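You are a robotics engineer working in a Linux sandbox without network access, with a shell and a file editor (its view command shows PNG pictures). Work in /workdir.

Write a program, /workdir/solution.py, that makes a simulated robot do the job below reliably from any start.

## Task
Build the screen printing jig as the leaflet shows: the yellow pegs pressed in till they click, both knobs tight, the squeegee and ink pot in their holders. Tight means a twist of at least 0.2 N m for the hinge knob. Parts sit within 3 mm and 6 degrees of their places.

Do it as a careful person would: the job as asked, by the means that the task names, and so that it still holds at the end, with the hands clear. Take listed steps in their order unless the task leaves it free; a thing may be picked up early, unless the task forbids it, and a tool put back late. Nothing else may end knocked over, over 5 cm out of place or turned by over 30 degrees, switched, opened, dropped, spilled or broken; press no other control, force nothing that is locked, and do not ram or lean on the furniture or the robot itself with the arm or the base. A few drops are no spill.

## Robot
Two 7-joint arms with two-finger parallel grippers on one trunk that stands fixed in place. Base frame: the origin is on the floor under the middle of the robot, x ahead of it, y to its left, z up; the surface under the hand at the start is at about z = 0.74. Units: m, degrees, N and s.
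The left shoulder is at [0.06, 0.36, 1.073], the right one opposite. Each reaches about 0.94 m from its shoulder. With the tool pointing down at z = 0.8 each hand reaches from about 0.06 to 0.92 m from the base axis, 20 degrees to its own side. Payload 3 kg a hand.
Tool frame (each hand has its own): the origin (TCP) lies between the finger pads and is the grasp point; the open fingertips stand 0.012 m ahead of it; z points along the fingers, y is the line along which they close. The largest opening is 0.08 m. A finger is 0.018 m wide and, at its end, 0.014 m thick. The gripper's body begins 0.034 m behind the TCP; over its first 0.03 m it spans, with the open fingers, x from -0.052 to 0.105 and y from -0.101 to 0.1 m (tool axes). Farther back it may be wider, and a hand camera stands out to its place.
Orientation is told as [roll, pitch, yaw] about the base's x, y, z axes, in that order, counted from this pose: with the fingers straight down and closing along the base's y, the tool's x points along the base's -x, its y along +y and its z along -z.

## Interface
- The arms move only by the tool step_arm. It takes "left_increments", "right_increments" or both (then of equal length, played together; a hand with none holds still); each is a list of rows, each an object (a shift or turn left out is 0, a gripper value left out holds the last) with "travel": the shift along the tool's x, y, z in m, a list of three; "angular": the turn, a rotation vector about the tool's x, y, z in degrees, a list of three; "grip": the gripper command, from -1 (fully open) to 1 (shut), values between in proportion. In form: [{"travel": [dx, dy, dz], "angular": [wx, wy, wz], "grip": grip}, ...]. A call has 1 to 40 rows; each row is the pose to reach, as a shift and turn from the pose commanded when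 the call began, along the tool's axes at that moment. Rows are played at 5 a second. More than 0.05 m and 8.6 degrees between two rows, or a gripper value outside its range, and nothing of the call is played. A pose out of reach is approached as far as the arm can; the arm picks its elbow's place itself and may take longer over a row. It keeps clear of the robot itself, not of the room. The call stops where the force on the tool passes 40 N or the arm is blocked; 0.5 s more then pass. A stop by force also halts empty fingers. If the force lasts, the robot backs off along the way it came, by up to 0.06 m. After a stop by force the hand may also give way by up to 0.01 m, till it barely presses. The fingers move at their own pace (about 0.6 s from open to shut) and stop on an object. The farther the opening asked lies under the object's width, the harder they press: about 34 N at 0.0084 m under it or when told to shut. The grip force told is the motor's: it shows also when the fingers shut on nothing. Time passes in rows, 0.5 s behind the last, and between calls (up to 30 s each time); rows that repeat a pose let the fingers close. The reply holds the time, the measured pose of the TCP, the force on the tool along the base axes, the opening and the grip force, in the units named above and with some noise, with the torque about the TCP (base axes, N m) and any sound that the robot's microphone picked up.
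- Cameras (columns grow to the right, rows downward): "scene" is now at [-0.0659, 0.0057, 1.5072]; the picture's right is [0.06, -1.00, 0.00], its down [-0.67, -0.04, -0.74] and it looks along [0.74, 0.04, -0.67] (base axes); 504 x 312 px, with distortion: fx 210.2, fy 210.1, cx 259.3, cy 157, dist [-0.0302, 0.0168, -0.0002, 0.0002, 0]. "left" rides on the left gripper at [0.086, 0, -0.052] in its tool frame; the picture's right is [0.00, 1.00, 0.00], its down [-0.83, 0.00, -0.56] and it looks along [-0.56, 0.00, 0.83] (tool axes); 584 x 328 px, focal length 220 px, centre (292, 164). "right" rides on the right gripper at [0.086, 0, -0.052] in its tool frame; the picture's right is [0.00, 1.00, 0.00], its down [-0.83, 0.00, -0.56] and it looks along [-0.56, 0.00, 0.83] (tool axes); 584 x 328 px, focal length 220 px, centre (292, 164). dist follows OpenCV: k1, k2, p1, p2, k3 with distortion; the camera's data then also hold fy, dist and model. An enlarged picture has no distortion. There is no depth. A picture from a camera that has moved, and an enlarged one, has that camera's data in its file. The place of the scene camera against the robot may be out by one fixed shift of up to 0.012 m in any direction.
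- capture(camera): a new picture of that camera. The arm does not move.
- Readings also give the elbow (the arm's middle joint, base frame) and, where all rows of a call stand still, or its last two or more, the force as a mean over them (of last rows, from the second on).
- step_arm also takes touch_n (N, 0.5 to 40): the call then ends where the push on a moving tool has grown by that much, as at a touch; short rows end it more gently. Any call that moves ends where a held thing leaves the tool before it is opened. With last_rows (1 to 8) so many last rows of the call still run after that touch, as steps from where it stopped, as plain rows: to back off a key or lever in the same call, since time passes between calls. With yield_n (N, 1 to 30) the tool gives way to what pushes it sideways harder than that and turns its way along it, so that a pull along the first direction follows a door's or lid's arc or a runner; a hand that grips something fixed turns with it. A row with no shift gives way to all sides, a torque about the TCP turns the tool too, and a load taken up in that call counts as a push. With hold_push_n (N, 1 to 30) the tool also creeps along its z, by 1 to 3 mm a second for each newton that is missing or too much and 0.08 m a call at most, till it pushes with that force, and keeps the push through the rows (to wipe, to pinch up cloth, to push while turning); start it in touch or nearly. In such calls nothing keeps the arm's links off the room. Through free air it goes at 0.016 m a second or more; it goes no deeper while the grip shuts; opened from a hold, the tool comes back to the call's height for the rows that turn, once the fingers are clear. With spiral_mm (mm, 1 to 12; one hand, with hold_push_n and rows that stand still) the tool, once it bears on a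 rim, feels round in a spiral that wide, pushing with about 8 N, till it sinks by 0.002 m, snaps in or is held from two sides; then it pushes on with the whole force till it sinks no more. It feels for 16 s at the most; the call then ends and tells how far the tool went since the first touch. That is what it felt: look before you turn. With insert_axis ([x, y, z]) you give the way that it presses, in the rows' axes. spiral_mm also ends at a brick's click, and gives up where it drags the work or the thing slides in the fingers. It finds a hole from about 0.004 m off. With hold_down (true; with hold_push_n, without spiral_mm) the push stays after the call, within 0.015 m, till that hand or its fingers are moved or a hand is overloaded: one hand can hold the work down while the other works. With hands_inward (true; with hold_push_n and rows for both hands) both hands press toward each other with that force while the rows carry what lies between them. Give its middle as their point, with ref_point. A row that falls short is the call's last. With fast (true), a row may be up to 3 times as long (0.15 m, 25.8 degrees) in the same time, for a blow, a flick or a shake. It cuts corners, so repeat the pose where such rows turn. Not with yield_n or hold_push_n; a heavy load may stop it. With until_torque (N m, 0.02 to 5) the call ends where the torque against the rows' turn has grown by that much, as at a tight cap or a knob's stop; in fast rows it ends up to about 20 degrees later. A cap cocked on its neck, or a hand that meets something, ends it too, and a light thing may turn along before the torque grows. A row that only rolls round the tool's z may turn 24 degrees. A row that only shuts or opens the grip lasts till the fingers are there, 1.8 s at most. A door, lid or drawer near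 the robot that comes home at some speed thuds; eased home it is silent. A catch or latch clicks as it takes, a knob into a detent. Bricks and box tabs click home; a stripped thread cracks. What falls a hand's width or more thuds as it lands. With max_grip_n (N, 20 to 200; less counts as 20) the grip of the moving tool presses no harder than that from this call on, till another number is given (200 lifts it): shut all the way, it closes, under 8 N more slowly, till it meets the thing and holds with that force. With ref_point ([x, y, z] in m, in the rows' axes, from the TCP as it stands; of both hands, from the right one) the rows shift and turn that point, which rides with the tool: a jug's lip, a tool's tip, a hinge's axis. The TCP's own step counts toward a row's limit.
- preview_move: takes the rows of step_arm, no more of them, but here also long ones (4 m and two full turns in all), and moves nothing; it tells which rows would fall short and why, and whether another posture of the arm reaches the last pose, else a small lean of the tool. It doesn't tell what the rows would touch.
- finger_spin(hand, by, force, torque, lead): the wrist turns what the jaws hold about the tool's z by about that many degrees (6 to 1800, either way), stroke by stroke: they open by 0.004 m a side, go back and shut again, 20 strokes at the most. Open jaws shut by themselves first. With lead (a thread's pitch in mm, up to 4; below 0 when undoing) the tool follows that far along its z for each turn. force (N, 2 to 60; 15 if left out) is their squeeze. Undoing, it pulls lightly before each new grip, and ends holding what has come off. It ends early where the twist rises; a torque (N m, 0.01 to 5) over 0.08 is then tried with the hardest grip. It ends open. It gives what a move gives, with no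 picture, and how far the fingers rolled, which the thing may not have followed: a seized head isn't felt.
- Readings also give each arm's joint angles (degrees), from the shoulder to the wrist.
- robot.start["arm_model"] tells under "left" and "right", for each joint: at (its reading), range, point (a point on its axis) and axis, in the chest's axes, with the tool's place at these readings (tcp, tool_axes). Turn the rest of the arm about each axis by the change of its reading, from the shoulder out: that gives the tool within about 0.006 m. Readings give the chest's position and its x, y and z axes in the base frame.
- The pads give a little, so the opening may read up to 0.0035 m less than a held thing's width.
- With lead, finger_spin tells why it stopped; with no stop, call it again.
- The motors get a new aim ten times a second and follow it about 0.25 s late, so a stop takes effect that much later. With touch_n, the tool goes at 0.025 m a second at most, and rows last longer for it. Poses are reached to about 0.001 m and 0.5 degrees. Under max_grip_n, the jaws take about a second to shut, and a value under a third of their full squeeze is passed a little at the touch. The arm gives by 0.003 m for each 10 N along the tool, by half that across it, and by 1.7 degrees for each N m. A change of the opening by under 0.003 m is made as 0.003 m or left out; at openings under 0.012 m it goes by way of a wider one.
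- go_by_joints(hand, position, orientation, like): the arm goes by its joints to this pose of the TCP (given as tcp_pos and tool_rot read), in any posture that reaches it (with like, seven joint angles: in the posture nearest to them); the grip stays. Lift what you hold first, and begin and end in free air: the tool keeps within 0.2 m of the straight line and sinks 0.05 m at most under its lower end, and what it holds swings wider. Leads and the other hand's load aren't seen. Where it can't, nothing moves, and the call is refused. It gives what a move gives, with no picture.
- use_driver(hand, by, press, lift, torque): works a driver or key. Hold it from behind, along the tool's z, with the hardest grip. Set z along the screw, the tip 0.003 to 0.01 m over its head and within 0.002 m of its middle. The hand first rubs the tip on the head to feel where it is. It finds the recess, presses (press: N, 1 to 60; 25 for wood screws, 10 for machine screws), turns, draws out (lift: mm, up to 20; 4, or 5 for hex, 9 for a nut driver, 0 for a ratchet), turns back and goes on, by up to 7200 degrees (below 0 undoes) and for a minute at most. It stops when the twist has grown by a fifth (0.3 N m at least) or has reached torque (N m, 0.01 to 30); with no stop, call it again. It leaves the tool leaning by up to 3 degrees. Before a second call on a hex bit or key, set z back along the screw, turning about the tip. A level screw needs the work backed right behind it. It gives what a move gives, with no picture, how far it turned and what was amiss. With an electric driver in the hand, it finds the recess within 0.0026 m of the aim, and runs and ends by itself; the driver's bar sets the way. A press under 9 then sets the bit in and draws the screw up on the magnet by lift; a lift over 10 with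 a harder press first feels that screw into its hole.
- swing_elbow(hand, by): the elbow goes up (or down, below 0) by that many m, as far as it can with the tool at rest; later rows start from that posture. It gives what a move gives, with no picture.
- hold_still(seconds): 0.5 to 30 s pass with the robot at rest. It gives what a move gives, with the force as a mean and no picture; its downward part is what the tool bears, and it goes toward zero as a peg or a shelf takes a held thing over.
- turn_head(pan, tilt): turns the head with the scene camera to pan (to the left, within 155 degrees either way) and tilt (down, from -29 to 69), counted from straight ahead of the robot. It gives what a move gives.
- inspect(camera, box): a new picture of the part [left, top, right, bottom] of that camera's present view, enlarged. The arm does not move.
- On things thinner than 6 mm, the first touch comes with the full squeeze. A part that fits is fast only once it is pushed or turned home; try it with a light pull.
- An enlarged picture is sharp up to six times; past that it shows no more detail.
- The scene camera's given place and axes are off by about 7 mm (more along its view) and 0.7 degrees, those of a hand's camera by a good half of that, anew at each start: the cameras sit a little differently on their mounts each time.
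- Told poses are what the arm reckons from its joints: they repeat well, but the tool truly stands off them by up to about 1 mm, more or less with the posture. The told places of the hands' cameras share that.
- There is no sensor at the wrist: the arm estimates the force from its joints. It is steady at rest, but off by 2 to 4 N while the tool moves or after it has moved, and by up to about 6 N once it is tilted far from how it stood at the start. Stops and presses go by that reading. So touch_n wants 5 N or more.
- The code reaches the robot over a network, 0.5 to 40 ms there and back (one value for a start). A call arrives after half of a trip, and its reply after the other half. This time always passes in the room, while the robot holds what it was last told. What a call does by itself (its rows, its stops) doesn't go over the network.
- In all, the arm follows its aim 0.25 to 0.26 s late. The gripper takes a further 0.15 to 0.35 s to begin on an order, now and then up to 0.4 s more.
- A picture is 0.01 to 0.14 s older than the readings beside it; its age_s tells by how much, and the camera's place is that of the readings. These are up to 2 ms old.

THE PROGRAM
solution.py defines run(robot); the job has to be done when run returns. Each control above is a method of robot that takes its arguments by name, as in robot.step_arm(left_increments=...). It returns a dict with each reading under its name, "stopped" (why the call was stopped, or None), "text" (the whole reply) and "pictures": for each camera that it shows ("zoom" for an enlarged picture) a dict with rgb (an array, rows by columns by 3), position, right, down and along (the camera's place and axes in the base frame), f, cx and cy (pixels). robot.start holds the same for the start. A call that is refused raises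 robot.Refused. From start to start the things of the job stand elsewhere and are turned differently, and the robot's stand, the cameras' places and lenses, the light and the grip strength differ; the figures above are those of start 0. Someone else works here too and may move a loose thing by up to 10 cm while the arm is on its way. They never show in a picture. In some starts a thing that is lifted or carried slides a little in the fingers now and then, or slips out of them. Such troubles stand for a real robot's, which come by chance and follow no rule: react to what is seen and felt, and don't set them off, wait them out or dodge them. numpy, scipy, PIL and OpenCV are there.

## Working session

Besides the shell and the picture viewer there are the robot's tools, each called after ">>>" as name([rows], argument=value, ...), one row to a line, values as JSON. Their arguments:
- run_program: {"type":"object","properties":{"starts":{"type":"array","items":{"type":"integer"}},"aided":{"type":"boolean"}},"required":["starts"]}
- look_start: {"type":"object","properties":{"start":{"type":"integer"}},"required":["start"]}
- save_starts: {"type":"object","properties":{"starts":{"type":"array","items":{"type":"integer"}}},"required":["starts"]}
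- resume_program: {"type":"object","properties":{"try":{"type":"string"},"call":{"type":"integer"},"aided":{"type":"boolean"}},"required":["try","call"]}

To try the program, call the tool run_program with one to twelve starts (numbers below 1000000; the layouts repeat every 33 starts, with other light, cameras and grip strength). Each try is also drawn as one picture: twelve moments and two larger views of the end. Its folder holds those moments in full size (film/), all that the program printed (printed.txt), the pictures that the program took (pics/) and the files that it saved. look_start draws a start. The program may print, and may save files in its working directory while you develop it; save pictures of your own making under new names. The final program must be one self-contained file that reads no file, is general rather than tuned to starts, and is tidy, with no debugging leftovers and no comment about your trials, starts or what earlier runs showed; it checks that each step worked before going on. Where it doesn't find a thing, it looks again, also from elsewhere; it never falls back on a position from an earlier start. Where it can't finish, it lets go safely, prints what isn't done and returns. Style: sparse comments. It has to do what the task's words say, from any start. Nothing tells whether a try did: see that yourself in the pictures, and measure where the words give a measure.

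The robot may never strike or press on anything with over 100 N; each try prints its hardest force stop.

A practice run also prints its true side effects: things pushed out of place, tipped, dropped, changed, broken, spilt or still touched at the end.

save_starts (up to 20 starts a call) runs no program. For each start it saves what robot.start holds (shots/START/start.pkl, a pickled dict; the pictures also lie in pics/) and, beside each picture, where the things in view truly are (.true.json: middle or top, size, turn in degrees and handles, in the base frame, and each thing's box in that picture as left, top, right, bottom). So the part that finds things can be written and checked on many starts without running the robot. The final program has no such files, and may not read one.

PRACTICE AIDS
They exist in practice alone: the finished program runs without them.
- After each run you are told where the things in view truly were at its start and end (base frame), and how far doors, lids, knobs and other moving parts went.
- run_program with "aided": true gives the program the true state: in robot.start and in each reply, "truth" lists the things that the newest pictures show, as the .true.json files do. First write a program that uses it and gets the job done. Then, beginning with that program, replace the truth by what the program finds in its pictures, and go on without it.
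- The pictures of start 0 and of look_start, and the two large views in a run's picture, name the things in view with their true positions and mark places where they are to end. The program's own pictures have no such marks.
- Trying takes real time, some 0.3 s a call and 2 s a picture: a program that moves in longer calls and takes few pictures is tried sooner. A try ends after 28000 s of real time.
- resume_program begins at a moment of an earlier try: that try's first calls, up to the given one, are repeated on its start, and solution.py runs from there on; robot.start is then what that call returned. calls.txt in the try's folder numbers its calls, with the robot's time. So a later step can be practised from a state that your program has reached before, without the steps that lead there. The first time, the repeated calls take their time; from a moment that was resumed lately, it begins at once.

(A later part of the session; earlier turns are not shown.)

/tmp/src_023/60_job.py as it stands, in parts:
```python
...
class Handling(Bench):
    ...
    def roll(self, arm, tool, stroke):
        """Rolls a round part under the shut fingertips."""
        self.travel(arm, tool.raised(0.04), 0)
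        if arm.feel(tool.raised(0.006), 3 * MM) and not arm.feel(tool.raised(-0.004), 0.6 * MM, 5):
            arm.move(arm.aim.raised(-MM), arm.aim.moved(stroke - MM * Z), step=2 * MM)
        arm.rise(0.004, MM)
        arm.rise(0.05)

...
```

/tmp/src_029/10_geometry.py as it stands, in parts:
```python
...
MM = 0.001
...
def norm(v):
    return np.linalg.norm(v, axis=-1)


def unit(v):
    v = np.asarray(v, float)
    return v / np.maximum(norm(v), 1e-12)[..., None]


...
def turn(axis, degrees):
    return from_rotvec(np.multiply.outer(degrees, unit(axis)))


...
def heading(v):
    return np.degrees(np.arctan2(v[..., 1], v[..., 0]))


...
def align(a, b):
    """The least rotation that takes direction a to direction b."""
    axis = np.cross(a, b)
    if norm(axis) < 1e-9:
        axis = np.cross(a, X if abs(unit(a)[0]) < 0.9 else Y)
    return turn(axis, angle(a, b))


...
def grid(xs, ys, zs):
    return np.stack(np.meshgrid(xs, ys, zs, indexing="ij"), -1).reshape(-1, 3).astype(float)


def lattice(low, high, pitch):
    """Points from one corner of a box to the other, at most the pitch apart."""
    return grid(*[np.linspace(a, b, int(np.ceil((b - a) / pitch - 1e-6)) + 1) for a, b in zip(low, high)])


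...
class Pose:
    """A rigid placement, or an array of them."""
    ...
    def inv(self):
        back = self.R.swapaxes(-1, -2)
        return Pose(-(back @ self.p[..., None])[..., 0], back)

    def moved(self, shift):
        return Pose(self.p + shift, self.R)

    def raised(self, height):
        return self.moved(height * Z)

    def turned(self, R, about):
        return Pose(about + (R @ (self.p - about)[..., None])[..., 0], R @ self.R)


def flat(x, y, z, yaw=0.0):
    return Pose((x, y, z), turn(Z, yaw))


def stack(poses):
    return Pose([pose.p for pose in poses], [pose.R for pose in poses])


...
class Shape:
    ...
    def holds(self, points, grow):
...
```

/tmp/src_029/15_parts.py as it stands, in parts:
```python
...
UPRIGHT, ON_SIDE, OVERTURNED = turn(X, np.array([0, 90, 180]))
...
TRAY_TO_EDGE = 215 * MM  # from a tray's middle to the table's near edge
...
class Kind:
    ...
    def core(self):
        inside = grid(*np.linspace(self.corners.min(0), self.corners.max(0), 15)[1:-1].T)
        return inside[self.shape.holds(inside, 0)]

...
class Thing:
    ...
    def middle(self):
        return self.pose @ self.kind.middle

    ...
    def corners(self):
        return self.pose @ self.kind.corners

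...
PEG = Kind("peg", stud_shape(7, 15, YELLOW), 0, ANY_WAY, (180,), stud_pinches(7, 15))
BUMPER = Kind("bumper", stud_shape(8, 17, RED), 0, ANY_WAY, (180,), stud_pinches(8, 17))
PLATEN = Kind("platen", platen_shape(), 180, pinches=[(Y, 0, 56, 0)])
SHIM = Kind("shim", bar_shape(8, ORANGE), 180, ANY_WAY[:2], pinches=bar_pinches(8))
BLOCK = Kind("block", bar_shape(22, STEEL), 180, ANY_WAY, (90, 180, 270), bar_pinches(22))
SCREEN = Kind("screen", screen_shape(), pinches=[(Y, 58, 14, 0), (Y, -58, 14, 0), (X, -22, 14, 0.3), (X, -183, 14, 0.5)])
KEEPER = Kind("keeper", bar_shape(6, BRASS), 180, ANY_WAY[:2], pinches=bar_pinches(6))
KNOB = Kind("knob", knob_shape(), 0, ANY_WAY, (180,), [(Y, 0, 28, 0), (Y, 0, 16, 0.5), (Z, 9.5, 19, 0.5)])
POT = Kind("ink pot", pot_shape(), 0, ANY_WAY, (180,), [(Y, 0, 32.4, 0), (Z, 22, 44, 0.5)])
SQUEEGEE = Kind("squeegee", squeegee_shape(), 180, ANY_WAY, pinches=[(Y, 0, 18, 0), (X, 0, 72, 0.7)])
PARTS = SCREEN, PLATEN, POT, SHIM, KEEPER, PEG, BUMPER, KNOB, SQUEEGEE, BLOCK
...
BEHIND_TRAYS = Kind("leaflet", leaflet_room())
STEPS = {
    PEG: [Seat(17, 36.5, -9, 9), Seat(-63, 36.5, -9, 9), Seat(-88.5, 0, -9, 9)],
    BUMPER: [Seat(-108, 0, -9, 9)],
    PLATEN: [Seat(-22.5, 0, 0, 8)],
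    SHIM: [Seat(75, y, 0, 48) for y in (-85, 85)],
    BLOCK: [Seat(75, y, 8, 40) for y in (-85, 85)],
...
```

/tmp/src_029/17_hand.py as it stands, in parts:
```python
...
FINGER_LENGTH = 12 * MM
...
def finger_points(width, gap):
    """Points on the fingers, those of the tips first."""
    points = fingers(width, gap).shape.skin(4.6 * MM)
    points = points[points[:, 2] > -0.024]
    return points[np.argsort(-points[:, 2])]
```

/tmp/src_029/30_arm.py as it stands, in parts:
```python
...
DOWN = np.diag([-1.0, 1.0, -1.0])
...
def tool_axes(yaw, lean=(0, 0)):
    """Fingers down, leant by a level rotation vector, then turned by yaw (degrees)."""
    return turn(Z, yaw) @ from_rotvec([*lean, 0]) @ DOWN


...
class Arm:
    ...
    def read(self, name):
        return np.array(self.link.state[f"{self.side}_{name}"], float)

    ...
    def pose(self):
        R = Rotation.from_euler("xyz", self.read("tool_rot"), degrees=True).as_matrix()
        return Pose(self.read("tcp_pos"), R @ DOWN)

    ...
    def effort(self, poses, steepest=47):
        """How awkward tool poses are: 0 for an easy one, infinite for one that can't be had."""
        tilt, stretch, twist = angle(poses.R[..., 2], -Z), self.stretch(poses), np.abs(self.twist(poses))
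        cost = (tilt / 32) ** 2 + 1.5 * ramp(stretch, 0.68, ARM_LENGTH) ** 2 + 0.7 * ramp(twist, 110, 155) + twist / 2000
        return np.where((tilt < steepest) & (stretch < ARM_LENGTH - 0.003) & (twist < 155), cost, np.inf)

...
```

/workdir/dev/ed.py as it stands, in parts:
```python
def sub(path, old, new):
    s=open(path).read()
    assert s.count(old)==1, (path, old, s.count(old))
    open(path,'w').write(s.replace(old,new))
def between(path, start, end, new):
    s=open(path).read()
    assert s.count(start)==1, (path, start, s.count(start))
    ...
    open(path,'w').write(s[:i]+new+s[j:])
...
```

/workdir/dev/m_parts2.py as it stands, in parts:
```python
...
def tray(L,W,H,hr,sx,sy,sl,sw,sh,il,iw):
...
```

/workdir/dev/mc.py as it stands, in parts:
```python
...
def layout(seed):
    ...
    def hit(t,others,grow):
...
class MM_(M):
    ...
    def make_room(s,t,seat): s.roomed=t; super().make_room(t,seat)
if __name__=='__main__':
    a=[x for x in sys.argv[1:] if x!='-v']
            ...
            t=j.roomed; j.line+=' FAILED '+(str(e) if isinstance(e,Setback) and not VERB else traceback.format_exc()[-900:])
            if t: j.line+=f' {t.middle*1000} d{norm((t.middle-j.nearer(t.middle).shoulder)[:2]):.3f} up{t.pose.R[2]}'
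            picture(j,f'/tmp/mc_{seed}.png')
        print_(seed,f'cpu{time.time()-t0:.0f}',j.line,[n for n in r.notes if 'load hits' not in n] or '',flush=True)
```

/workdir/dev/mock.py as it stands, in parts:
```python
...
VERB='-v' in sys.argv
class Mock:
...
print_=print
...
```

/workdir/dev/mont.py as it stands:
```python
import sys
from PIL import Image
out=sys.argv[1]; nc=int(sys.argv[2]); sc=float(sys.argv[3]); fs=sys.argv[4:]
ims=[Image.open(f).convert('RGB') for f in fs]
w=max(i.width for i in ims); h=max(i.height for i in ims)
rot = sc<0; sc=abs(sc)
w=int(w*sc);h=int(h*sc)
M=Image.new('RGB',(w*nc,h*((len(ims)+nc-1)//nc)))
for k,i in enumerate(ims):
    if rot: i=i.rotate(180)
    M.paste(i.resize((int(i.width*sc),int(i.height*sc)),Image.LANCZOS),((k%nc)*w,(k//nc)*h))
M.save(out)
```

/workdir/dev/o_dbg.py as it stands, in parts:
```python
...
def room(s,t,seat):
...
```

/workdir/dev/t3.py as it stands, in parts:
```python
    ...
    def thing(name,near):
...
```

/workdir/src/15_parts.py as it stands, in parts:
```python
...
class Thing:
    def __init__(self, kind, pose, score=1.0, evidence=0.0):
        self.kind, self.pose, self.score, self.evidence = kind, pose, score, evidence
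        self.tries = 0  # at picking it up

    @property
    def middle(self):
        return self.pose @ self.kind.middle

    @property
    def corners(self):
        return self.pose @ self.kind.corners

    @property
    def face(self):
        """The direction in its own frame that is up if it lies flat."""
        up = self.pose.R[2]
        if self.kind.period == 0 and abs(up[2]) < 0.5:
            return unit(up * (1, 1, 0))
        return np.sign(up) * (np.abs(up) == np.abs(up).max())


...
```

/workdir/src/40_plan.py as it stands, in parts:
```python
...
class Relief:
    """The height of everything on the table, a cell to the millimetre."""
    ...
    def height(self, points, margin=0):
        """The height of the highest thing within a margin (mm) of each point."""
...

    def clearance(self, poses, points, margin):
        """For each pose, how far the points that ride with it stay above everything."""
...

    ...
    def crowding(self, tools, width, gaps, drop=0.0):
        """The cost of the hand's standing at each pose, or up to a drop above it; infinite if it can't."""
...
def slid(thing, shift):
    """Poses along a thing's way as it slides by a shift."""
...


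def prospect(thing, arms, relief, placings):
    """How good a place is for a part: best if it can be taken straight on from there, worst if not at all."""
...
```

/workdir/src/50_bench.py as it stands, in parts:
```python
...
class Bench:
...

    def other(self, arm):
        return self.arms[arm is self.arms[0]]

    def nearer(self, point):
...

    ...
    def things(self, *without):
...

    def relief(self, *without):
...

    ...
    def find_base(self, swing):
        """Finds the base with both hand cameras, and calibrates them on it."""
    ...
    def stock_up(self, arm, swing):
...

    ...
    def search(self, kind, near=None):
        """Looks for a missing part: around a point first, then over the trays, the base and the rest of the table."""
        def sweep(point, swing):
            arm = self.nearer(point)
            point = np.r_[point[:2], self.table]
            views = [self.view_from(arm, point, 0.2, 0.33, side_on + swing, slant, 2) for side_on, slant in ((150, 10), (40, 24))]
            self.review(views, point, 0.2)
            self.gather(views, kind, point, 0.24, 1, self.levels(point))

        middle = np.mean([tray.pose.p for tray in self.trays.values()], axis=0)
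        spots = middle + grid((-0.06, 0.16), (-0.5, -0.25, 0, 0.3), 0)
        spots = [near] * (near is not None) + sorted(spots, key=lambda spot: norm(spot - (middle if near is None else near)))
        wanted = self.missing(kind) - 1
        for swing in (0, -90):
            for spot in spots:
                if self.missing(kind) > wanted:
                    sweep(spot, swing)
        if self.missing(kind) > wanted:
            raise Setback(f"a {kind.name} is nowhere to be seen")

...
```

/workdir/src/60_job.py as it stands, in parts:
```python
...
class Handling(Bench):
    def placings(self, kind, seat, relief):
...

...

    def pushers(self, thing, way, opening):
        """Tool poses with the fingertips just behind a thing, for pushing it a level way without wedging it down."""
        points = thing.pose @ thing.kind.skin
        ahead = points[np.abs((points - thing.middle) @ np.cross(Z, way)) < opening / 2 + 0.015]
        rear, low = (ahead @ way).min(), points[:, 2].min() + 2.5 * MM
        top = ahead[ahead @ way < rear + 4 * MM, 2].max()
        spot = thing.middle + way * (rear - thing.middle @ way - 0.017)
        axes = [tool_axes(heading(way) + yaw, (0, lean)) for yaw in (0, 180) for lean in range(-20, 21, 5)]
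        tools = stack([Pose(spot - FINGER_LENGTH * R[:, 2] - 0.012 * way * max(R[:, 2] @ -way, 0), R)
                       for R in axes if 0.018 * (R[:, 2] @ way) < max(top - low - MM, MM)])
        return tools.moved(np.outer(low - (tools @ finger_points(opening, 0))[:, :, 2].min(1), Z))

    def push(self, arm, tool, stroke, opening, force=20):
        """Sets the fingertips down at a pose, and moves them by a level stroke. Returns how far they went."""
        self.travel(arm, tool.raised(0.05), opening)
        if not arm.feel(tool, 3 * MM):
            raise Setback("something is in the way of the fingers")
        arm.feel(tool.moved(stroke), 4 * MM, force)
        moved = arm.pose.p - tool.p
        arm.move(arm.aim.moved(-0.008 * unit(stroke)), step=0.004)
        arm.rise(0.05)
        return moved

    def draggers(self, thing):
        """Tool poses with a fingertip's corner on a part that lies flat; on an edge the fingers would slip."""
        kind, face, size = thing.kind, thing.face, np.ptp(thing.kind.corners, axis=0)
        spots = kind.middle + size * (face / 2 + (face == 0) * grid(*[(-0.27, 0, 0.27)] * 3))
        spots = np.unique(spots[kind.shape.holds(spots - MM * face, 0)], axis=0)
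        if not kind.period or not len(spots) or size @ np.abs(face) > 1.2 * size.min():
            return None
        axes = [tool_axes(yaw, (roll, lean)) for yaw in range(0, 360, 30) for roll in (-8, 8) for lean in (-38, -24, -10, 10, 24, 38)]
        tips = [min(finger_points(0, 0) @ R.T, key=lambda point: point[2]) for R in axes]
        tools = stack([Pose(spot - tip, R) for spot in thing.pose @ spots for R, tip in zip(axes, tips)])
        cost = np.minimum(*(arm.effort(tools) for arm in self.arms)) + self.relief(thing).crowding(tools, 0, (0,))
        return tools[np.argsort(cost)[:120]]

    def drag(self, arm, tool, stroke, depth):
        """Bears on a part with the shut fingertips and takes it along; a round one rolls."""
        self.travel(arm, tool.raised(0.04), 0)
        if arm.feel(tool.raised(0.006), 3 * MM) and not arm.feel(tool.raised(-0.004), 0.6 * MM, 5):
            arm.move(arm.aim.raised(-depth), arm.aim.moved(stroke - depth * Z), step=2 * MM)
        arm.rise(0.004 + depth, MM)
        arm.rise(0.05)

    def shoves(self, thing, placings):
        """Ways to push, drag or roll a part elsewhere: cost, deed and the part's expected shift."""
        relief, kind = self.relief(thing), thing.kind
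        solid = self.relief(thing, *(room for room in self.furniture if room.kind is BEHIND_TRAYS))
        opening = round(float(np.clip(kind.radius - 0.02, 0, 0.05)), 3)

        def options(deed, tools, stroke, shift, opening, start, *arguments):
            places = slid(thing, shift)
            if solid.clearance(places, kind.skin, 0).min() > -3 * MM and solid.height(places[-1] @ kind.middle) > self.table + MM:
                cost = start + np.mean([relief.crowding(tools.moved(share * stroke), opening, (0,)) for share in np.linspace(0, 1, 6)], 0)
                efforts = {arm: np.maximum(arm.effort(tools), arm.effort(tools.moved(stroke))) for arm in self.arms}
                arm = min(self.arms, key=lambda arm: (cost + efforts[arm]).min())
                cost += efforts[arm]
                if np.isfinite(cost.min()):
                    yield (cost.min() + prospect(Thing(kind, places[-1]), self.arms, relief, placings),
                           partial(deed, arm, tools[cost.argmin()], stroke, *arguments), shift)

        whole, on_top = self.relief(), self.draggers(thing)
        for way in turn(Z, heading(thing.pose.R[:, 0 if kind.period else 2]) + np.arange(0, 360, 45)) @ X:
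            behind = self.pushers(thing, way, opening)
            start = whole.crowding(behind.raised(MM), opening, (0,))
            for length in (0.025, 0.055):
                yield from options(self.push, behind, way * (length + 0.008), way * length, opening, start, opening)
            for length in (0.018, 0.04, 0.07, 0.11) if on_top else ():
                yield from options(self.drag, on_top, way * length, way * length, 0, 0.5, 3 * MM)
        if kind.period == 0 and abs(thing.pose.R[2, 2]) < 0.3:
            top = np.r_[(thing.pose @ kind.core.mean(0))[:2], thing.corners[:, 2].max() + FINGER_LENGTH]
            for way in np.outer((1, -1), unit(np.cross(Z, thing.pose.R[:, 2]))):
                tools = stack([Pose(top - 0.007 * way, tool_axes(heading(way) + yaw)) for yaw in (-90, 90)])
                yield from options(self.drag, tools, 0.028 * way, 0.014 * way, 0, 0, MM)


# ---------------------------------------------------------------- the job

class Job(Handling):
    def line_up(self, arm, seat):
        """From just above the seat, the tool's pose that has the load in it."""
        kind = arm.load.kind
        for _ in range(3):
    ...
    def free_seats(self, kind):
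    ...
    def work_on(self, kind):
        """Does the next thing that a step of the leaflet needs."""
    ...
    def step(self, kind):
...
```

```bash
cd /workdir && cat > dev/mc2.py <<'EOF'
"""One step of the job with its part shoved against something. usage: mc2.py FIRST LAST | a,b,"""
import sys
_nn=__name__; __name__='m'; exec(open('dev/mc.py').read()); __name__=_nn
def touches(t,others,grow=0.0004):
    pts=t.pose@t.kind.skin; low=pts[:,2].min(); pts=pts[pts[:,2]>low+grow+3e-4]
    for o in others:
        if norm(o.middle-t.middle)<o.kind.radius+t.kind.radius:
            if o.kind.shape.holds(o.pose.inv()@pts,grow).any(): return o
            if o.kind in PARTS and t.kind.shape.holds(t.pose.inv()@(o.pose@o.kind.skin),grow).any(): return o
def scene(seed):
    g=np.random.default_rng(seed+10**6); r=Mock(); j=MM_(r); r.job=j; j.c,j.found=layout(seed); j.roomed=None
    j.find_base(0); j.home=j.base.pose; j.stock_up(None,0)
    if seed==0:
        j.trays['right'].pose=flat(0.7925,-0.345,0.7483); j.base.pose=flat(0.7,-0.052,0.755); kind=BUMPER
    else:
        kind=[PEG,PEG,PEG,BUMPER,BUMPER,PLATEN,SHIM,BLOCK,KEEPER,KNOB,POT,SQUEEGEE,SCREEN][g.integers(13)]
        j.base.pose=j.base.pose.moved(-X*(j.base.pose.p[0]-0.69 if abs(j.base.pose.R[0,0])>.5 else 0))
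    for k in STEPS:
        if k is kind: break
        j.loose=[t for t in j.loose if t.kind is not k]
        for s in STEPS[k]: j.mounted[s]=k,s.pose; j.tight.add(s)
    own=[t for t in j.loose if t.kind is kind]; t=own[g.integers(len(own))]
    for o,s in zip([o for o in own if o is not t],STEPS[kind]):
        j.loose.remove(o); j.mounted[s]=kind,s.pose; j.tight.add(s)
    if seed==0:
        R=align(Z,turn(Z,71)@X); t.pose=Pose(np.array([0.839,-0.269,0.7563])-R@kind.middle,R)
        j.loose=[o for o in j.loose if o is t or norm(o.middle-t.middle)>0.14]; return r,j,t,'start30'
    others=j.things(t)+j.furniture[:1]; rel=j.relief(t); m0=t.middle
    for _ in range(4000):
        lies={PEG:[ON_SIDE]*5+[OVERTURNED],BUMPER:[ON_SIDE]*3+[OVERTURNED],SQUEEGEE:[OVERTURNED,ON_SIDE],SHIM:[UPRIGHT]*4+[ON_SIDE],KEEPER:[UPRIGHT]*4+[ON_SIDE],BLOCK:[UPRIGHT]*2+[ON_SIDE,OVERTURNED],KNOB:[UPRIGHT]*3+[OVERTURNED],POT:[UPRIGHT]*3+[ON_SIDE]}.get(kind,[UPRIGHT])
        R=turn(Z,g.uniform(0,360))@lies[g.integers(len(lies))]
        spot=m0+turn(Z,g.uniform(0,360))@X*g.uniform(0,0.1)
        if g.random()<0.15 and kind.radius<0.04: spot=m0+(j.base.pose.p-m0)*g.uniform(0.3,1.1)+g.normal(size=3)*0.03
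        spot[2]=rel.height(spot)
        if min(abs(spot[2]-h) for h in (0.74,0.7483,0.755))>1e-4: continue
        t.pose=Pose(spot-R@kind.middle-((kind.corners-kind.middle)@R[2]).min()*Z,R)
        if touches(t,others): continue
        way=turn(Z,g.uniform(0,360))@X; hit=None
        for _ in range(40):
            p=t.pose; t.pose=p.moved(way*0.001); hit=touches(t,others)
            if hit: t.pose=p; break
        if not hit or abs(rel.height(t.middle)-spot[2])>1e-4 or norm((t.middle-j.nearer(t.middle).shoulder)[:2])>0.86: continue
        if t.middle[0]>j.trays['left'].pose.p[0]+0.15 or t.middle[0]<j.trays['left'].pose.p[0]-0.19: continue
        return r,j,t,f'{kind.name} z{spot[2]:.3f} up{t.pose.R[2,2]:.0f} at {hit.kind.name}'
    return r,j,t,None
if __name__=='__main__':
    a=[x for x in sys.argv[1:] if x!='-v']
    for seed in (range(int(a[0]),int(a[1])+1) if ',' not in a[0] else map(int,filter(None,a[0].split(',')))):
        r,j,t,what=scene(seed); t0=time.time()
        if not what: continue
        try: j.step(t.kind)
        except Exception as e:
            j.line+=' FAILED '+(str(e) if isinstance(e,Setback) and not VERB else traceback.format_exc()[-900:])
            t=j.roomed or t; j.line+=f' {t.middle*1000} d{norm((t.middle-j.nearer(t.middle).shoulder)[:2]):.3f}'
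            rl=j.relief(); im=cv2.applyColorMap(np.uint8(np.clip((rl.maps[0]-0.735)*5000,0,255)),cv2.COLORMAP_TURBO); i,k=np.int32((t.middle[:2]-Relief.CORNER)*1000)
            im=cv2.resize(im[i-90:i+90,k-90:k+90][::-1,::-1],None,fx=1.5,fy=1.5,interpolation=cv2.INTER_NEAREST); cv2.putText(im,f'{seed} {t.kind.name}',(4,16),0,0.55,(255,255,255),1,cv2.LINE_AA); cv2.imwrite(f'/tmp/mc2_{seed}.png',im)
        print_(seed,what,f'cpu{time.time()-t0:.0f}',j.line,[n for n in r.notes if 'load hits' not in n] or '',flush=True)
EOF
rm -f /tmp/mc2_*.png; export OMP_NUM_THREADS=1 OPENBLAS_NUM_THREADS=1; (timeout 540 python3 dev/mc2.py 0 149 > /tmp/a.txt 2>&1 &) ; timeout 540 python3 dev/mc2.py 150 299 > /tmp/b.txt 2>&1; sleep 5; wc -l /tmp/a.txt /tmp/b.txt; grep -hE "FAILED|Error" /tmp/a.txt /tmp/b.txt | cut -c1-220; grep -c ROOM /tmp/a.txt /tmp/b.txt
```

```text
  127 /tmp/a.txt
  127 /tmp/b.txt
  254 total
18 bumper z0.740 up0 at base cpu5  bump:ROOM(aside shim) shim:RD4w66 bump:ROOM !the bumper can't be grasped bump:ROOM ! bump:ROOM ! FAILED the bumper can't be grasped [ 729.395 -229.594  748.   ] d0.682 
32 keeper z0.740 up0 at bin cpu5  keep:ROOM(aside ink ) ink :LD3w32 keep:ROOM !the keeper can't be grasped keep:ROOM ! keep:ROOM ! FAILED the keeper can't be grasped [670.864 511.58  751.   ] d0.629 
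36 peg z0.740 up0 at tray cpu4  peg:ROOM !the peg can't be grasped peg:ROOM ! peg:ROOM ! FAILED the peg can't be grasped [ 639.905 -186.463  747.   ] d0.605 
39 peg z0.740 up0 at base cpu4  peg:ROOM(aside bloc) bloc:RD3w22 peg:ROOM !the peg can't be grasped peg:ROOM ! peg:ROOM ! FAILED the peg can't be grasped [ 690.584 -224.791  747.   ] d0.645 
89 peg z0.740 up0 at tray cpu6  peg:ROOM(aside bloc) bloc:RD3w22 peg:ROOM !the peg can't be grasped peg:ROOM ! peg:ROOM ! FAILED the peg can't be grasped [ 617.406 -477.58   747.   ] d0.570 
107 bumper z0.740 up0 at tray cpu7  bump:ROOM(aside knob) knob:RD3w28 bump:ROOM !the bumper can't be grasped bump:ROOM ! bump:ROOM ! FAILED the bumper can't be grasped [685.991 -88.102 748.   ] d0.682 
109 knob z0.740 up1 at base cpu3  knob:ROOM !the knob can't be grasped knob:ROOM ! knob:ROOM ! FAILED the knob can't be grasped [824.78   15.811 749.5  ] d0.839 
230 bumper z0.740 up0 at base cpu4  bump:ROOM !the bumper can't be grasped bump:ROOM ! bump:ROOM ! FAILED the bumper can't be grasped [745.731 -74.724 748.   ] d0.743 
235 squeegee z0.748 up0 at tray cpu7  sque:ROOM(drag) sque:ROOM(drag) sque:ROOM(drag) sque:ROOM(drag) sque:ROOM(drag) sque:ROOM(drag) sque:ROOM(drag) sque:ROOM(drag) sque:ROOM(drag) sque:ROOM(drag) sque:ROOM(drag) sque:R
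/tmp/a.txt:15
/tmp/b.txt:15
```

```bash
cd /workdir && grep -h ROOM /tmp/a.txt /tmp/b.txt | cut -c1-150; head -1 /tmp/a.txt; python3 dev/mont.py /tmp/m.png 5 0.85 /tmp/mc2_*.png
```

```text
3 peg z0.748 up0 at shim cpu15  peg:ROOM(aside keep) keep:RD5w66 peg:RD8w14 peg:LH4w7 
18 bumper z0.740 up0 at base cpu5  bump:ROOM(aside shim) shim:RD4w66 bump:ROOM !the bumper can't be grasped bump:ROOM ! bump:ROOM ! FAILED the bumper 
24 peg z0.748 up0 at squeegee cpu14  peg:ROOM(aside sque) sque:RD3w18 peg:RD9w14 peg:RH4w7 
32 keeper z0.740 up0 at bin cpu5  keep:ROOM(aside ink ) ink :LD3w32 keep:ROOM !the keeper can't be grasped keep:ROOM ! keep:ROOM ! FAILED the keeper c
36 peg z0.740 up0 at tray cpu4  peg:ROOM !the peg can't be grasped peg:ROOM ! peg:ROOM ! FAILED the peg can't be grasped [ 639.905 -186.463  747.   ] 
39 peg z0.740 up0 at base cpu4  peg:ROOM(aside bloc) bloc:RD3w22 peg:ROOM !the peg can't be grasped peg:ROOM ! peg:ROOM ! FAILED the peg can't be gras
41 bumper z0.748 up0 at tray cpu6  bump:ROOM(aside plat) plat:RD4w56 bump:RH5w7 
58 peg z0.748 up0 at bumper cpu8  peg:ROOM(aside bloc) bloc:RD3w22 peg:RH4w7 
89 peg z0.740 up0 at tray cpu6  peg:ROOM(aside bloc) bloc:RD3w22 peg:ROOM !the peg can't be grasped peg:ROOM ! peg:ROOM ! FAILED the peg can't be gras
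107 bumper z0.740 up0 at tray cpu7  bump:ROOM(aside knob) knob:RD3w28 bump:ROOM !the bumper can't be grasped bump:ROOM ! bump:ROOM ! FAILED the bumper
109 knob z0.740 up1 at base cpu3  knob:ROOM !the knob can't be grasped knob:ROOM ! knob:ROOM ! FAILED the knob can't be grasped [824.78   15.811 749.5
111 peg z0.748 up0 at knob cpu17  peg:ROOM(aside knob) knob:RD3w28 peg:RD8w24 peg:LH4w7 
112 squeegee z0.748 up0 at tray cpu5  sque:ROOM(drag) sque:RH4w72 
115 platen z0.748 up1 at keeper cpu4  pull0 plat:ROOM(aside sque) sque:RD3w18 plat:ROOM(drag) plat:R 
126 peg z0.748 up0 at block cpu17  peg:ROOM(aside bloc) bloc:RD3w22 peg:RD8w14 peg:LH4w7 
153 squeegee z0.748 up0 at tray cpu2  sque:ROOM(drag) sque:RH5w72 
161 peg z0.740 up0 at block cpu4  peg:ROOM(aside bloc) bloc:RD3w22 peg:RH5w7 
162 peg z0.748 up0 at tray cpu20  peg:ROOM(aside knob) knob:RD3w28 peg:ROOM(roll) peg:RD8w24 peg:RH4w7 
180 platen z0.748 up1 at squeegee cpu6  pull0 plat:ROOM(aside sque) sque:RD4w72 plat:ROOM(drag) plat:R 
187 bumper z0.748 up0 at tray cpu12  bump:ROOM(roll) bump:RD9w26 bump:RH3w7 
192 bumper z0.748 up0 at block cpu16  bump:ROOM(aside bloc) bloc:RD4w22 bump:RD8w26 bump:LH4w7 
193 bumper z0.748 up0 at tray cpu4  bump:ROOM(aside shim) shim:RD4w22 bump:RH3w7 
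196 peg z0.748 up0 at block cpu7  peg:ROOM(aside bloc) bloc:RD3w22 peg:RH4w7 
215 bumper z0.748 up0 at tray cpu14  bump:ROOM(aside shim) shim:RD4w22 bump:RD7w26 bump:RH4w7 
224 bumper z0.748 up0 at tray cpu9  bump:ROOM(aside bloc) bloc:RD4w22 bump:RH5w7 
230 bumper z0.740 up0 at base cpu4  bump:ROOM !the bumper can't be grasped bump:ROOM ! bump:ROOM ! FAILED the bumper can't be grasped [745.731 -74.724
235 squeegee z0.748 up0 at tray cpu7  sque:ROOM(drag) sque:ROOM(drag) sque:ROOM(drag) sque:ROOM(drag) sque:ROOM(drag) sque:ROOM(drag) sque:ROOM(drag) 
244 bumper z0.748 up0 at tray cpu13  bump:ROOM(roll) bump:RD8w16 bump:RH3w7 
251 peg z0.748 up0 at shim cpu8  peg:ROOM(aside shim) shim:RD6w66 peg:RH4w7 
255 shim z0.748 up1 at tray cpu4  shim:ROOM(drag) shim:L 
0 start30 cpu10  bump:RD10w26 bump:RH3w7 
```

View /tmp/m.png

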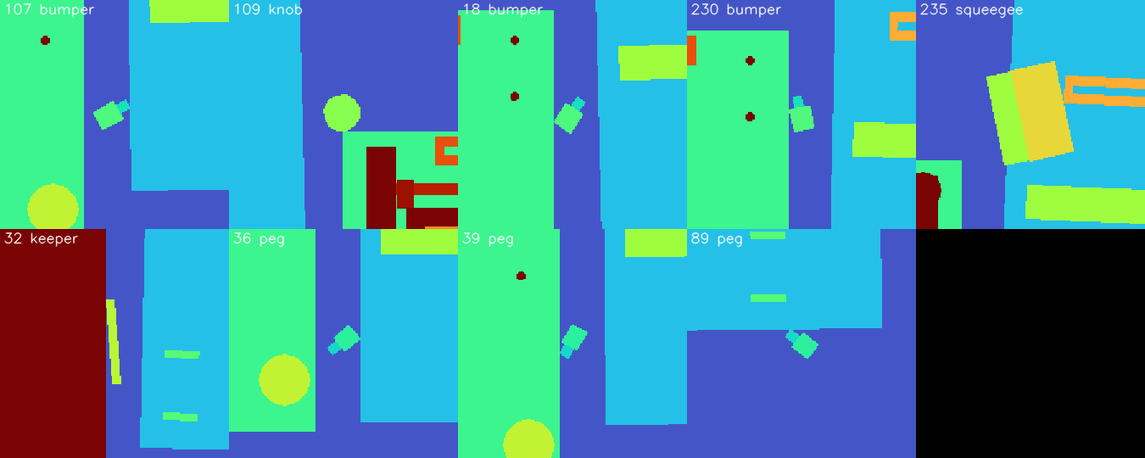

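```bash
cd /workdir && cp -r src /tmp/src_030 && python3 - <<'EOF'
exec(open('dev/ed.py').read())
between(J,"    def pushers(self, thing, way, opening):","    def push(self, arm",'''    def pushers(self, thing, way, opening):
        """Tool poses with the fingertips just behind a thing, for pushing it a level way without wedging it down."""
        points, across = thing.pose @ thing.kind.skin, np.cross(Z, way)
        ahead = points[np.abs((points - thing.middle) @ across) < opening / 2 + 0.015]
        rear, low = (ahead @ way).min(), points[:, 2].min() + 2.5 * MM
        top = ahead[ahead @ way < rear + 4 * MM, 2].max()
        spots = thing.middle + way * (rear - thing.middle @ way - 0.017) + np.outer((0,) if opening else (0, -5, 5, -10, 10), MM * across)
        axes = [turn(across, lean) @ tool_axes(heading(way) + yaw)
                for yaw in range(0, 360, 180 if opening else 90) for lean in range(-20, 21, 5)]
        tools = stack([Pose(spot - FINGER_LENGTH * R[:, 2] - way * (0.012 * max(R[:, 2] @ -way, 0) + 0.006 * abs(R[:, 1] @ way)), R)
                       for spot in spots for R in axes if 0.018 * (R[:, 2] @ way) < max(top - low - MM, MM)])
        return tools.moved(np.outer(low - (tools @ finger_points(opening, 0))[:, :, 2].min(1), Z))

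''')
between(J,"        cost = np.minimum(*(arm.effort(tools) for arm in self.arms)) + self.relief(thing).crowding(tools, 0, (0,))","    def drag(self",'''        return self.handiest(tools, thing)

    def rollers(self, thing, shift):
        """Tool poses with the flat of the fingertips on a round part that lies, and behind it as far as it is to roll."""
        top = np.r_[(thing.pose @ thing.kind.core.mean(0))[:2], thing.corners[:, 2].max() + FINGER_LENGTH]
        tools = stack([Pose(top - R @ offset, R) for R in turn(Z, np.arange(0, 360, 15)) @ DOWN
                       for offset in lattice((-7 * MM, -12 * MM, 0), (7 * MM, 12 * MM, 0), 4 * MM)])
        return self.handiest(tools[(np.abs(tools.inv() @ (top - shift)[None])[:, 0, :2] < (8.5 * MM, 13.5 * MM)).all(1)], thing)

    def handiest(self, tools, thing):
        cost = np.minimum(*(arm.effort(tools) for arm in self.arms)) + self.relief(thing).crowding(tools, 0, (0,))
        return tools[np.argsort(cost)[:120]]

''')
between(J,"    def shoves(self, thing, placings):","\n\n# ---------------------------------------------------------------- the job",'''    def shoves(self, thing, placings):
        """Ways to push, drag or roll a part elsewhere: cost, deed and the part's expected shift."""
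        relief, kind = self.relief(thing), thing.kind
        solid = self.relief(thing, *(room for room in self.furniture if room.kind is BEHIND_TRAYS))
        opening = round(float(np.clip(kind.radius - 0.02, 0, 0.05)), 3)
        shrunk = kind.middle + (kind.skin - kind.middle) * (1 - 3 * MM / np.ptp(kind.corners, axis=0))

        def stays_up(shift):
            if solid.height(thing.middle) > self.table + MM:
                return solid.height(thing.middle + shift) > self.table + MM
            return (np.abs(thing.middle + shift - self.centre)[:2] < (TRAY_TO_EDGE - 0.03, 0.48)).all()

        def options(deed, tools, stroke, shift, opening, start, *arguments):
            places = slid(thing, shift)
            if solid.clearance(places, shrunk, 0).min() > -1.5 * MM and stays_up(shift):
                cost = start + np.mean([relief.crowding(tools.moved(share * stroke), opening, (0,)) for share in np.linspace(0, 1, 6)], 0)
                efforts = {arm: np.maximum(arm.effort(tools), arm.effort(tools.moved(stroke))) for arm in self.arms}
                arm = min(self.arms, key=lambda arm: (cost + efforts[arm]).min())
                cost += efforts[arm]
                if np.isfinite(cost.min()):
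                    yield (cost.min() + prospect(Thing(kind, places[-1]), self.arms, relief, placings),
                           partial(deed, arm, tools[cost.argmin()], stroke, *arguments), shift)

        whole, on_top = self.relief(), self.draggers(thing)
        own, straight = heading(thing.pose.R[:, 0 if kind.period else 2]), heading(self.base.pose.R[:, 0])
        for way in turn(Z, np.r_[own + np.arange(0, 360, 45), straight + np.arange(0, 360, 90)]) @ X:
            behind = self.pushers(thing, way, opening)
            start = whole.crowding(behind.raised(MM), opening, (0,)) + 100 * np.abs((behind.p - thing.middle) @ np.cross(Z, way))
            for length in (0.025, 0.055):
                yield from options(self.push, behind, way * (length + 0.008), way * length, opening, start, opening)
            for length in (0.018, 0.04, 0.07, 0.11) if on_top else ():
                yield from options(self.drag, on_top, way * length, way * length, 0, 0.5, 3 * MM)
        if kind.period == 0 and abs(thing.pose.R[2, 2]) < 0.3:
            for shift in np.outer((14, -14, 7, -7, 3.5, -3.5), MM * unit(np.cross(Z, thing.pose.R[:, 2]))):
                tools = self.rollers(thing, shift)
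                off_centre = 100 * norm((tools.p - thing.middle + shift / 2)[:, :2])
                yield from options(self.drag, tools, 2 * shift, shift, 0, off_centre + 0.01 / norm(shift), MM)
''')
sub(J,"""        middle = np.mean([tray.pose.p for tray in self.trays.values()], axis=0)
        tools = Pose(np.tile([min(middle[0] - 0.07, 0.68)""","""        tools = Pose(np.tile([min(self.centre[0] - 0.07, 0.68)""")
sub(B,"""        middle = np.mean([tray.pose.p for tray in self.trays.values()], axis=0)
        spots = middle + grid((-0.06, 0.16), (-0.5, -0.25, 0, 0.3), 0)
        spots = [near] * (near is not None) + sorted(spots, key=lambda spot: norm(spot - (middle if near is None else near)))
""","""        spots = self.centre + grid((-0.06, 0.16), (-0.5, -0.25, 0, 0.3), 0)
        spots = [near] * (near is not None) + sorted(spots, key=lambda spot: norm(spot - (self.centre if near is None else near)))
""")
sub(B,"""    def other(self, arm):""","""    @property
    def centre(self):
        return np.mean([tray.pose.p for tray in self.trays.values()], axis=0)

    def other(self, arm):""")
s=open('dev/mc2.py').read()
s=s.replace("np.array([0.839,-0.269,0.7563])","np.array([0.8405,-0.269,0.7563])")
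s=s.replace("        return r,j,t,f'{kind.name} z","        t.pose=t.pose.turned(turn(Z,g.normal()*min(3,0.05/kind.radius)),t.middle).moved(way*g.uniform(0,0.002))\n        return r,j,t,f'{kind.name} z")
open('dev/mc2.py','w').write(s)
EOF
grep -n "centre" src/50_bench.py | head -20; export OMP_NUM_THREADS=1 OPENBLAS_NUM_THREADS=1; rm /tmp/mc2_*.png; python3 dev/mc2.py 0,18,32,36,39,89, | cut -c1-250 & python3 dev/mc2.py 107,109,230,235,162,187,244, | cut -c1-250; wait
```

```text
20:    def centre(self):
158:    def gather(self, views, kind, centre, radius, most=3, levels=None):
161:            return (norm((points - centre)[:, :2]) < radius) & (points[:, 0] < back)
172:    def review(self, views, centre, radius):
175:        for thing in [thing for thing in self.loose if norm(thing.middle - centre) < radius]:
184:            self.gather(views, kind, centre, radius + 0.1, 1)
242:        spots = self.centre + grid((-0.06, 0.16), (-0.5, -0.25, 0, 0.3), 0)
243:        spots = [near] * (near is not None) + sorted(spots, key=lambda spot: norm(spot - (self.centre if near is None else near)))
0 start30 cpu4  bump:ROOM(push) bump:RH4w7 
18 bumper z0.740 up0 at base cpu20  bump:ROOM(push) bump:ROOM(push) bump:ROOM(push) bump:ROOM(roll) bump:RD9w16 bump:RH3w7 
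32 keeper z0.740 up0 at bin cpu5  keep:ROOM(aside ink ) ink :LD3w32 keep:ROOM !the keeper can't be grasped keep:ROOM ! keep:ROOM ! FAILED the keeper can't be grasped [670.74  513.204 751.   ] d0.630 
36 peg z0.740 up0 at tray cpu23  peg:ROOM(push) peg:ROOM(push) peg:ROOM(push) peg:ROOM(push) peg:ROOM(push) peg:ROOM(push) peg:ROOM(push) peg:ROOM(push) peg:ROOM(push) peg:RH5w7 
39 peg z0.740 up0 at base cpu18  peg:ROOM(push) peg:ROOM(push) peg:ROOM(push) peg:ROOM(push) peg:ROOM(push) peg:ROOM(push) peg:RD10w14 peg:RH4w7 
89 peg z0.740 up0 at tray cpu10  peg:ROOM(push) peg:RD7w14 peg:RH4w7 
107 bumper z0.740 up0 at tray cpu14  bump:ROOM(push) bump:LD9w16 bump:RH4w7 
109 knob z0.740 up1 at base cpu3  knob:ROOM !the knob can't be grasped knob:ROOM ! knob:ROOM ! FAILED the knob can't be grasped [824.118  16.487 749.5  ] d0.838 
230 bumper z0.740 up0 at base cpu11  bump:ROOM(roll) bump:RD10w26 bump:RH3w7 
235 squeegee z0.748 up0 at tray cpu7  sque:ROOM(drag) sque:ROOM(drag) sque:ROOM(drag) sque:ROOM(drag) sque:ROOM(drag) sque:ROOM(drag) sque:ROOM(drag) sque:ROOM(drag) sque:ROOM(drag) sque:ROOM(drag) sque:ROOM(drag) sque:ROOM(drag) FAILED the squeegee 
162 peg z0.748 up0 at tray cpu25  peg:ROOM(aside knob) knob:RD3w28 peg:ROOM(roll) peg:RD8w24 peg:RH4w7 
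187 bumper z0.748 up0 at tray cpu13  bump:ROOM(roll) bump:RD10w26 bump:RH3w7 
244 bumper z0.748 up0 at tray cpu10  bump:ROOM(roll) bump:RD8w16 bump:RH3w7 
```

```bash
cd /workdir && export OMP_NUM_THREADS=1 OPENBLAS_NUM_THREADS=1; cat > /tmp/d235.py <<'EOF'
import sys
_k=__name__; __name__='m'; exec(open('dev/mc2.py').read()); __name__=_k
r,j,t,what=scene(int(sys.argv[1])); seat=j.free_seats(t.kind)[0]
print_(what,t.middle,t.pose.R[2],heading(t.pose.R[:,0]),norm((t.middle-j.nearer(t.middle).shoulder)[:2]))
for n in range(5):
    t=[x for x in j.loose if x.kind is t.kind][0]
    pl=j.placings(t.kind,seat,j.relief(t))
    o=sorted([(round(c,1),d.func.__name__,tuple(np.int32(np.round(s*1000))[:2].tolist())) for c,d,s in j.shoves(t,pl)])
    print_(t.middle,[(float(a),b,c) for a,b,c in o[:9]],len(o))
    j.work_on(t.kind)
EOF
python3 /tmp/d235.py 235
```

```text
squeegee z0.748 up0 at tray [ 0.844 -0.12   0.757] [0. 1. 0.] 11.569585992697206 0.819739443120132
[ 0.844 -0.12   0.757] [(38.8, 'drag', (-15, 10)), (40.4, 'drag', (10, 15)), (40.6, 'drag', (-4, 18)), (42.1, 'drag', (18, 4)), (45.7, 'drag', (39, 8))] 5
[ 0.829 -0.11   0.757] [(39.8, 'drag', (15, -10)), (39.8, 'drag', (18, 0)), (40.3, 'drag', (18, 4)), (41.3, 'drag', (40, 0))] 4
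[ 0.869 -0.11   0.757] [(38.7, 'drag', (-39, -8)), (39.1, 'drag', (-40, 0)), (40.2, 'drag', (-18, -4)), (40.4, 'drag', (-18, 0)), (42.5, 'drag', (18, 4)), (46.0, 'drag', (18, 0))] 6
[ 0.886 -0.106  0.757] [(40.5, 'drag', (-39, -8)), (41.2, 'drag', (-18, 0)), (41.5, 'drag', (-40, 0)), (41.7, 'drag', (-18, -4)), (50.9, 'drag', (18, 0))] 5
[ 0.847 -0.114  0.757] [(38.6, 'drag', (-18, -4)), (38.7, 'drag', (-18, 0)), (39.6, 'drag', (-15, 10)), (40.2, 'drag', (18, 4)), (41.5, 'drag', (18, 0)), (42.7, 'drag', (39, 8))] 6
```

```bash
cd /workdir && export OMP_NUM_THREADS=1 OPENBLAS_NUM_THREADS=1; rm -f /tmp/mc2_*.png; (python3 dev/mc2.py 300 749 > /tmp/a.txt 2>&1 &) ; python3 dev/mc2.py 750 1199 > /tmp/b.txt 2>&1; while pgrep -f "dev/mc2.py 300" >/dev/null; do sleep 3; done; wc -l /tmp/a.txt /tmp/b.txt
```

```text
Still running in the background as job /tmp/bash_jobs.1000/8e69b5f2a55f (pid 13154).
```

```bash
cd /workdir && wc -l /tmp/a.txt /tmp/b.txt; grep -hE "FAILED|Error" /tmp/a.txt /tmp/b.txt | sed -E 's/( [a-z ]{3,4}:ROOM( !)?)+ FAILED/ FAILED/' | cut -c1-200; grep -c ROOM /tmp/a.txt /tmp/b.txt; grep -hE "\['" /tmp/a.txt /tmp/b.txt | cut -c1-200 | head
```

```text
  199 /tmp/a.txt
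  214 /tmp/b.txt
  413 total
302 bumper z0.740 up0 at tray cpu4  bump:ROOM !the bumper can't be grasped FAILED the bumper can't be grasped [817.86  -88.742 748.   ] d0.805 
396 peg z0.748 up0 at tray cpu50  peg:ROOM(aside plat) plat:RD5w56 peg:ROOM(aside sque) sque:RD4w18 peg:ROOM(aside plat) plat:RD4w56 peg:ROOM(aside plat) plat:RD4w56 peg:ROOM(aside plat) plat:RD5w56 p
495 squeegee z0.748 up-1 at base cpu2  sque:ROOM !the squeegee can't be grasped FAILED the squeegee can't be grasped [ 890.681 -150.492  775.8  ] d0.857 
770 keeper z0.740 up1 at base cpu2  keep:ROOM !the keeper can't be grasped FAILED the keeper can't be grasped [830.815  -9.078 743.   ] d0.847 
852 peg z0.748 up0 at keeper cpu176  peg:ROOM(roll) peg:RD8w14 peg:RD6w14 peg:ROOM(push) peg:RD6w14 peg:RD6w14 peg:ROOM(push) peg:RD6w14 peg:RD6w14 peg:ROOM(push) peg:RD6w14 peg:RD6w14 peg:ROOM(push) 
939 peg z0.748 up-1 at tray cpu12  peg:ROOM(aside bump) bump:RD3w16 peg:ROOM(aside sque) sque:RD4w18 peg:ROOM(aside plat) plat:RD3w56 peg:ROOM !the peg can't be grasped FAILED the peg can't be grasped
957 bumper z0.740 up0 at tray cpu26  bump:ROOM(aside keep) keep:RD4w22 bump:ROOM(push) bump:ROOM(push) bump:ROOM(push) bump:ROOM(push) bump:ROOM(push) bump:ROOM(push) bump:ROOM(push) bump:ROOM(push) b
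/tmp/a.txt:30
/tmp/b.txt:35
926 platen z0.748 up1 at keeper cpu1  pull90 plat:R ['r hand hits peg@draw_base_near']
```

```bash
cd /workdir; wc -l /tmp/a.txt /tmp/b.txt; grep -hE "FAILED|Error" /tmp/a.txt /tmp/b.txt | sed -E 's/cpu.* FAILED/FAILED/' | cut -c1-200; grep -hE "^(852|396|957) " /tmp/a.txt /tmp/b.txt | cut -c1-600;  python3 dev/mont.py /tmp/m.png 5 0.85 /tmp/mc2_*.png
```

```text
  327 /tmp/a.txt
  291 /tmp/b.txt
  618 total
302 bumper z0.740 up0 at tray FAILED the bumper can't be grasped [817.86  -88.742 748.   ] d0.805 
396 peg z0.748 up0 at tray FAILED the peg does not get into its seat [ 879.228 -293.29   755.3  ] d0.822 
495 squeegee z0.748 up-1 at base FAILED the squeegee can't be grasped [ 890.681 -150.492  775.8  ] d0.857 
501 knob z0.740 up1 at base FAILED the knob can't be grasped [824.895  45.873 749.5  ] d0.827 
507 ink pot z0.740 up0 at tray FAILED the ink pot can't be grasped [852.987 -28.804 756.5  ] d0.859 
531 block z0.740 up1 at tray FAILED the block can't be grasped [888.572 342.79  751.   ] d0.829 
561 knob z0.755 up1 at shim FAILED the knob can't be grasped [717.32  -63.746 764.5  ] d0.721 
770 keeper z0.740 up1 at base FAILED the keeper can't be grasped [830.815  -9.078 743.   ] d0.847 
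852 peg z0.748 up0 at keeper FAILED the peg does not get into its seat [ 713.904 -293.86   755.3  ] d0.657 
939 peg z0.748 up-1 at tray FAILED the peg can't be grasped [ 882.688 -276.228  760.3  ] d0.827 
957 bumper z0.740 up0 at tray FAILED the bumper does not get into its seat [ 713.282 -137.606  748.   ] d0.690 
1015 keeper z0.755 up1 at base FAILED the keeper can't be grasped [ 653.72  -171.547  758.   ] d0.623 
1028 bumper z0.748 up0 at tray FAILED the bumper does not get into its seat [ 881.254 -147.789  756.3  ] d0.848 
396 peg z0.748 up0 at tray cpu50  peg:ROOM(aside plat) plat:RD5w56 peg:ROOM(aside sque) sque:RD4w18 peg:ROOM(aside plat) plat:RD4w56 peg:ROOM(aside plat) plat:RD4w56 peg:ROOM(aside plat) plat:RD5w56 peg:ROOM(aside plat) plat:RD5w56 peg:ROOM(aside plat) plat:RD5w56 peg:ROOM(aside plat) plat:RD5w56 peg:ROOM(aside plat) plat:RD5w56 peg:ROOM(aside plat) plat:RD5w56 peg:ROOM(aside plat) plat:RD5w56 peg:ROOM(aside plat) plat:RD5w56 peg:ROOM(aside plat) plat:RD5w56 peg:ROOM(aside plat) plat:RD5w56 peg:ROOM(aside plat) plat:RD5w56 peg:ROOM(aside plat) plat:RD5w56 peg:ROOM(aside plat) plat:RD5w56 peg:R
852 peg z0.748 up0 at keeper cpu176  peg:ROOM(roll) peg:RD8w14 peg:RD6w14 peg:ROOM(push) peg:RD6w14 peg:RD6w14 peg:ROOM(push) peg:RD6w14 peg:RD6w14 peg:ROOM(push) peg:RD6w14 peg:RD6w14 peg:ROOM(push) peg:RD6w14 peg:RD6w14 peg:ROOM(push) peg:RD6w14 peg:RD6w14 peg:ROOM(push) peg:RD6w14 peg:RD6w14 peg:ROOM(push) peg:RD6w14 peg:RD6w14 FAILED the peg does not get into its seat [ 713.904 -293.86   755.3  ] d0.657 
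957 bumper z0.740 up0 at tray cpu26  bump:ROOM(aside keep) keep:RD4w22 bump:ROOM(push) bump:ROOM(push) bump:ROOM(push) bump:ROOM(push) bump:ROOM(push) bump:ROOM(push) bump:ROOM(push) bump:ROOM(push) bump:ROOM(push) bump:ROOM(push) bump:ROOM(push) FAILED the bumper does not get into its seat [ 713.282 -137.606  748.   ] d0.690 
```

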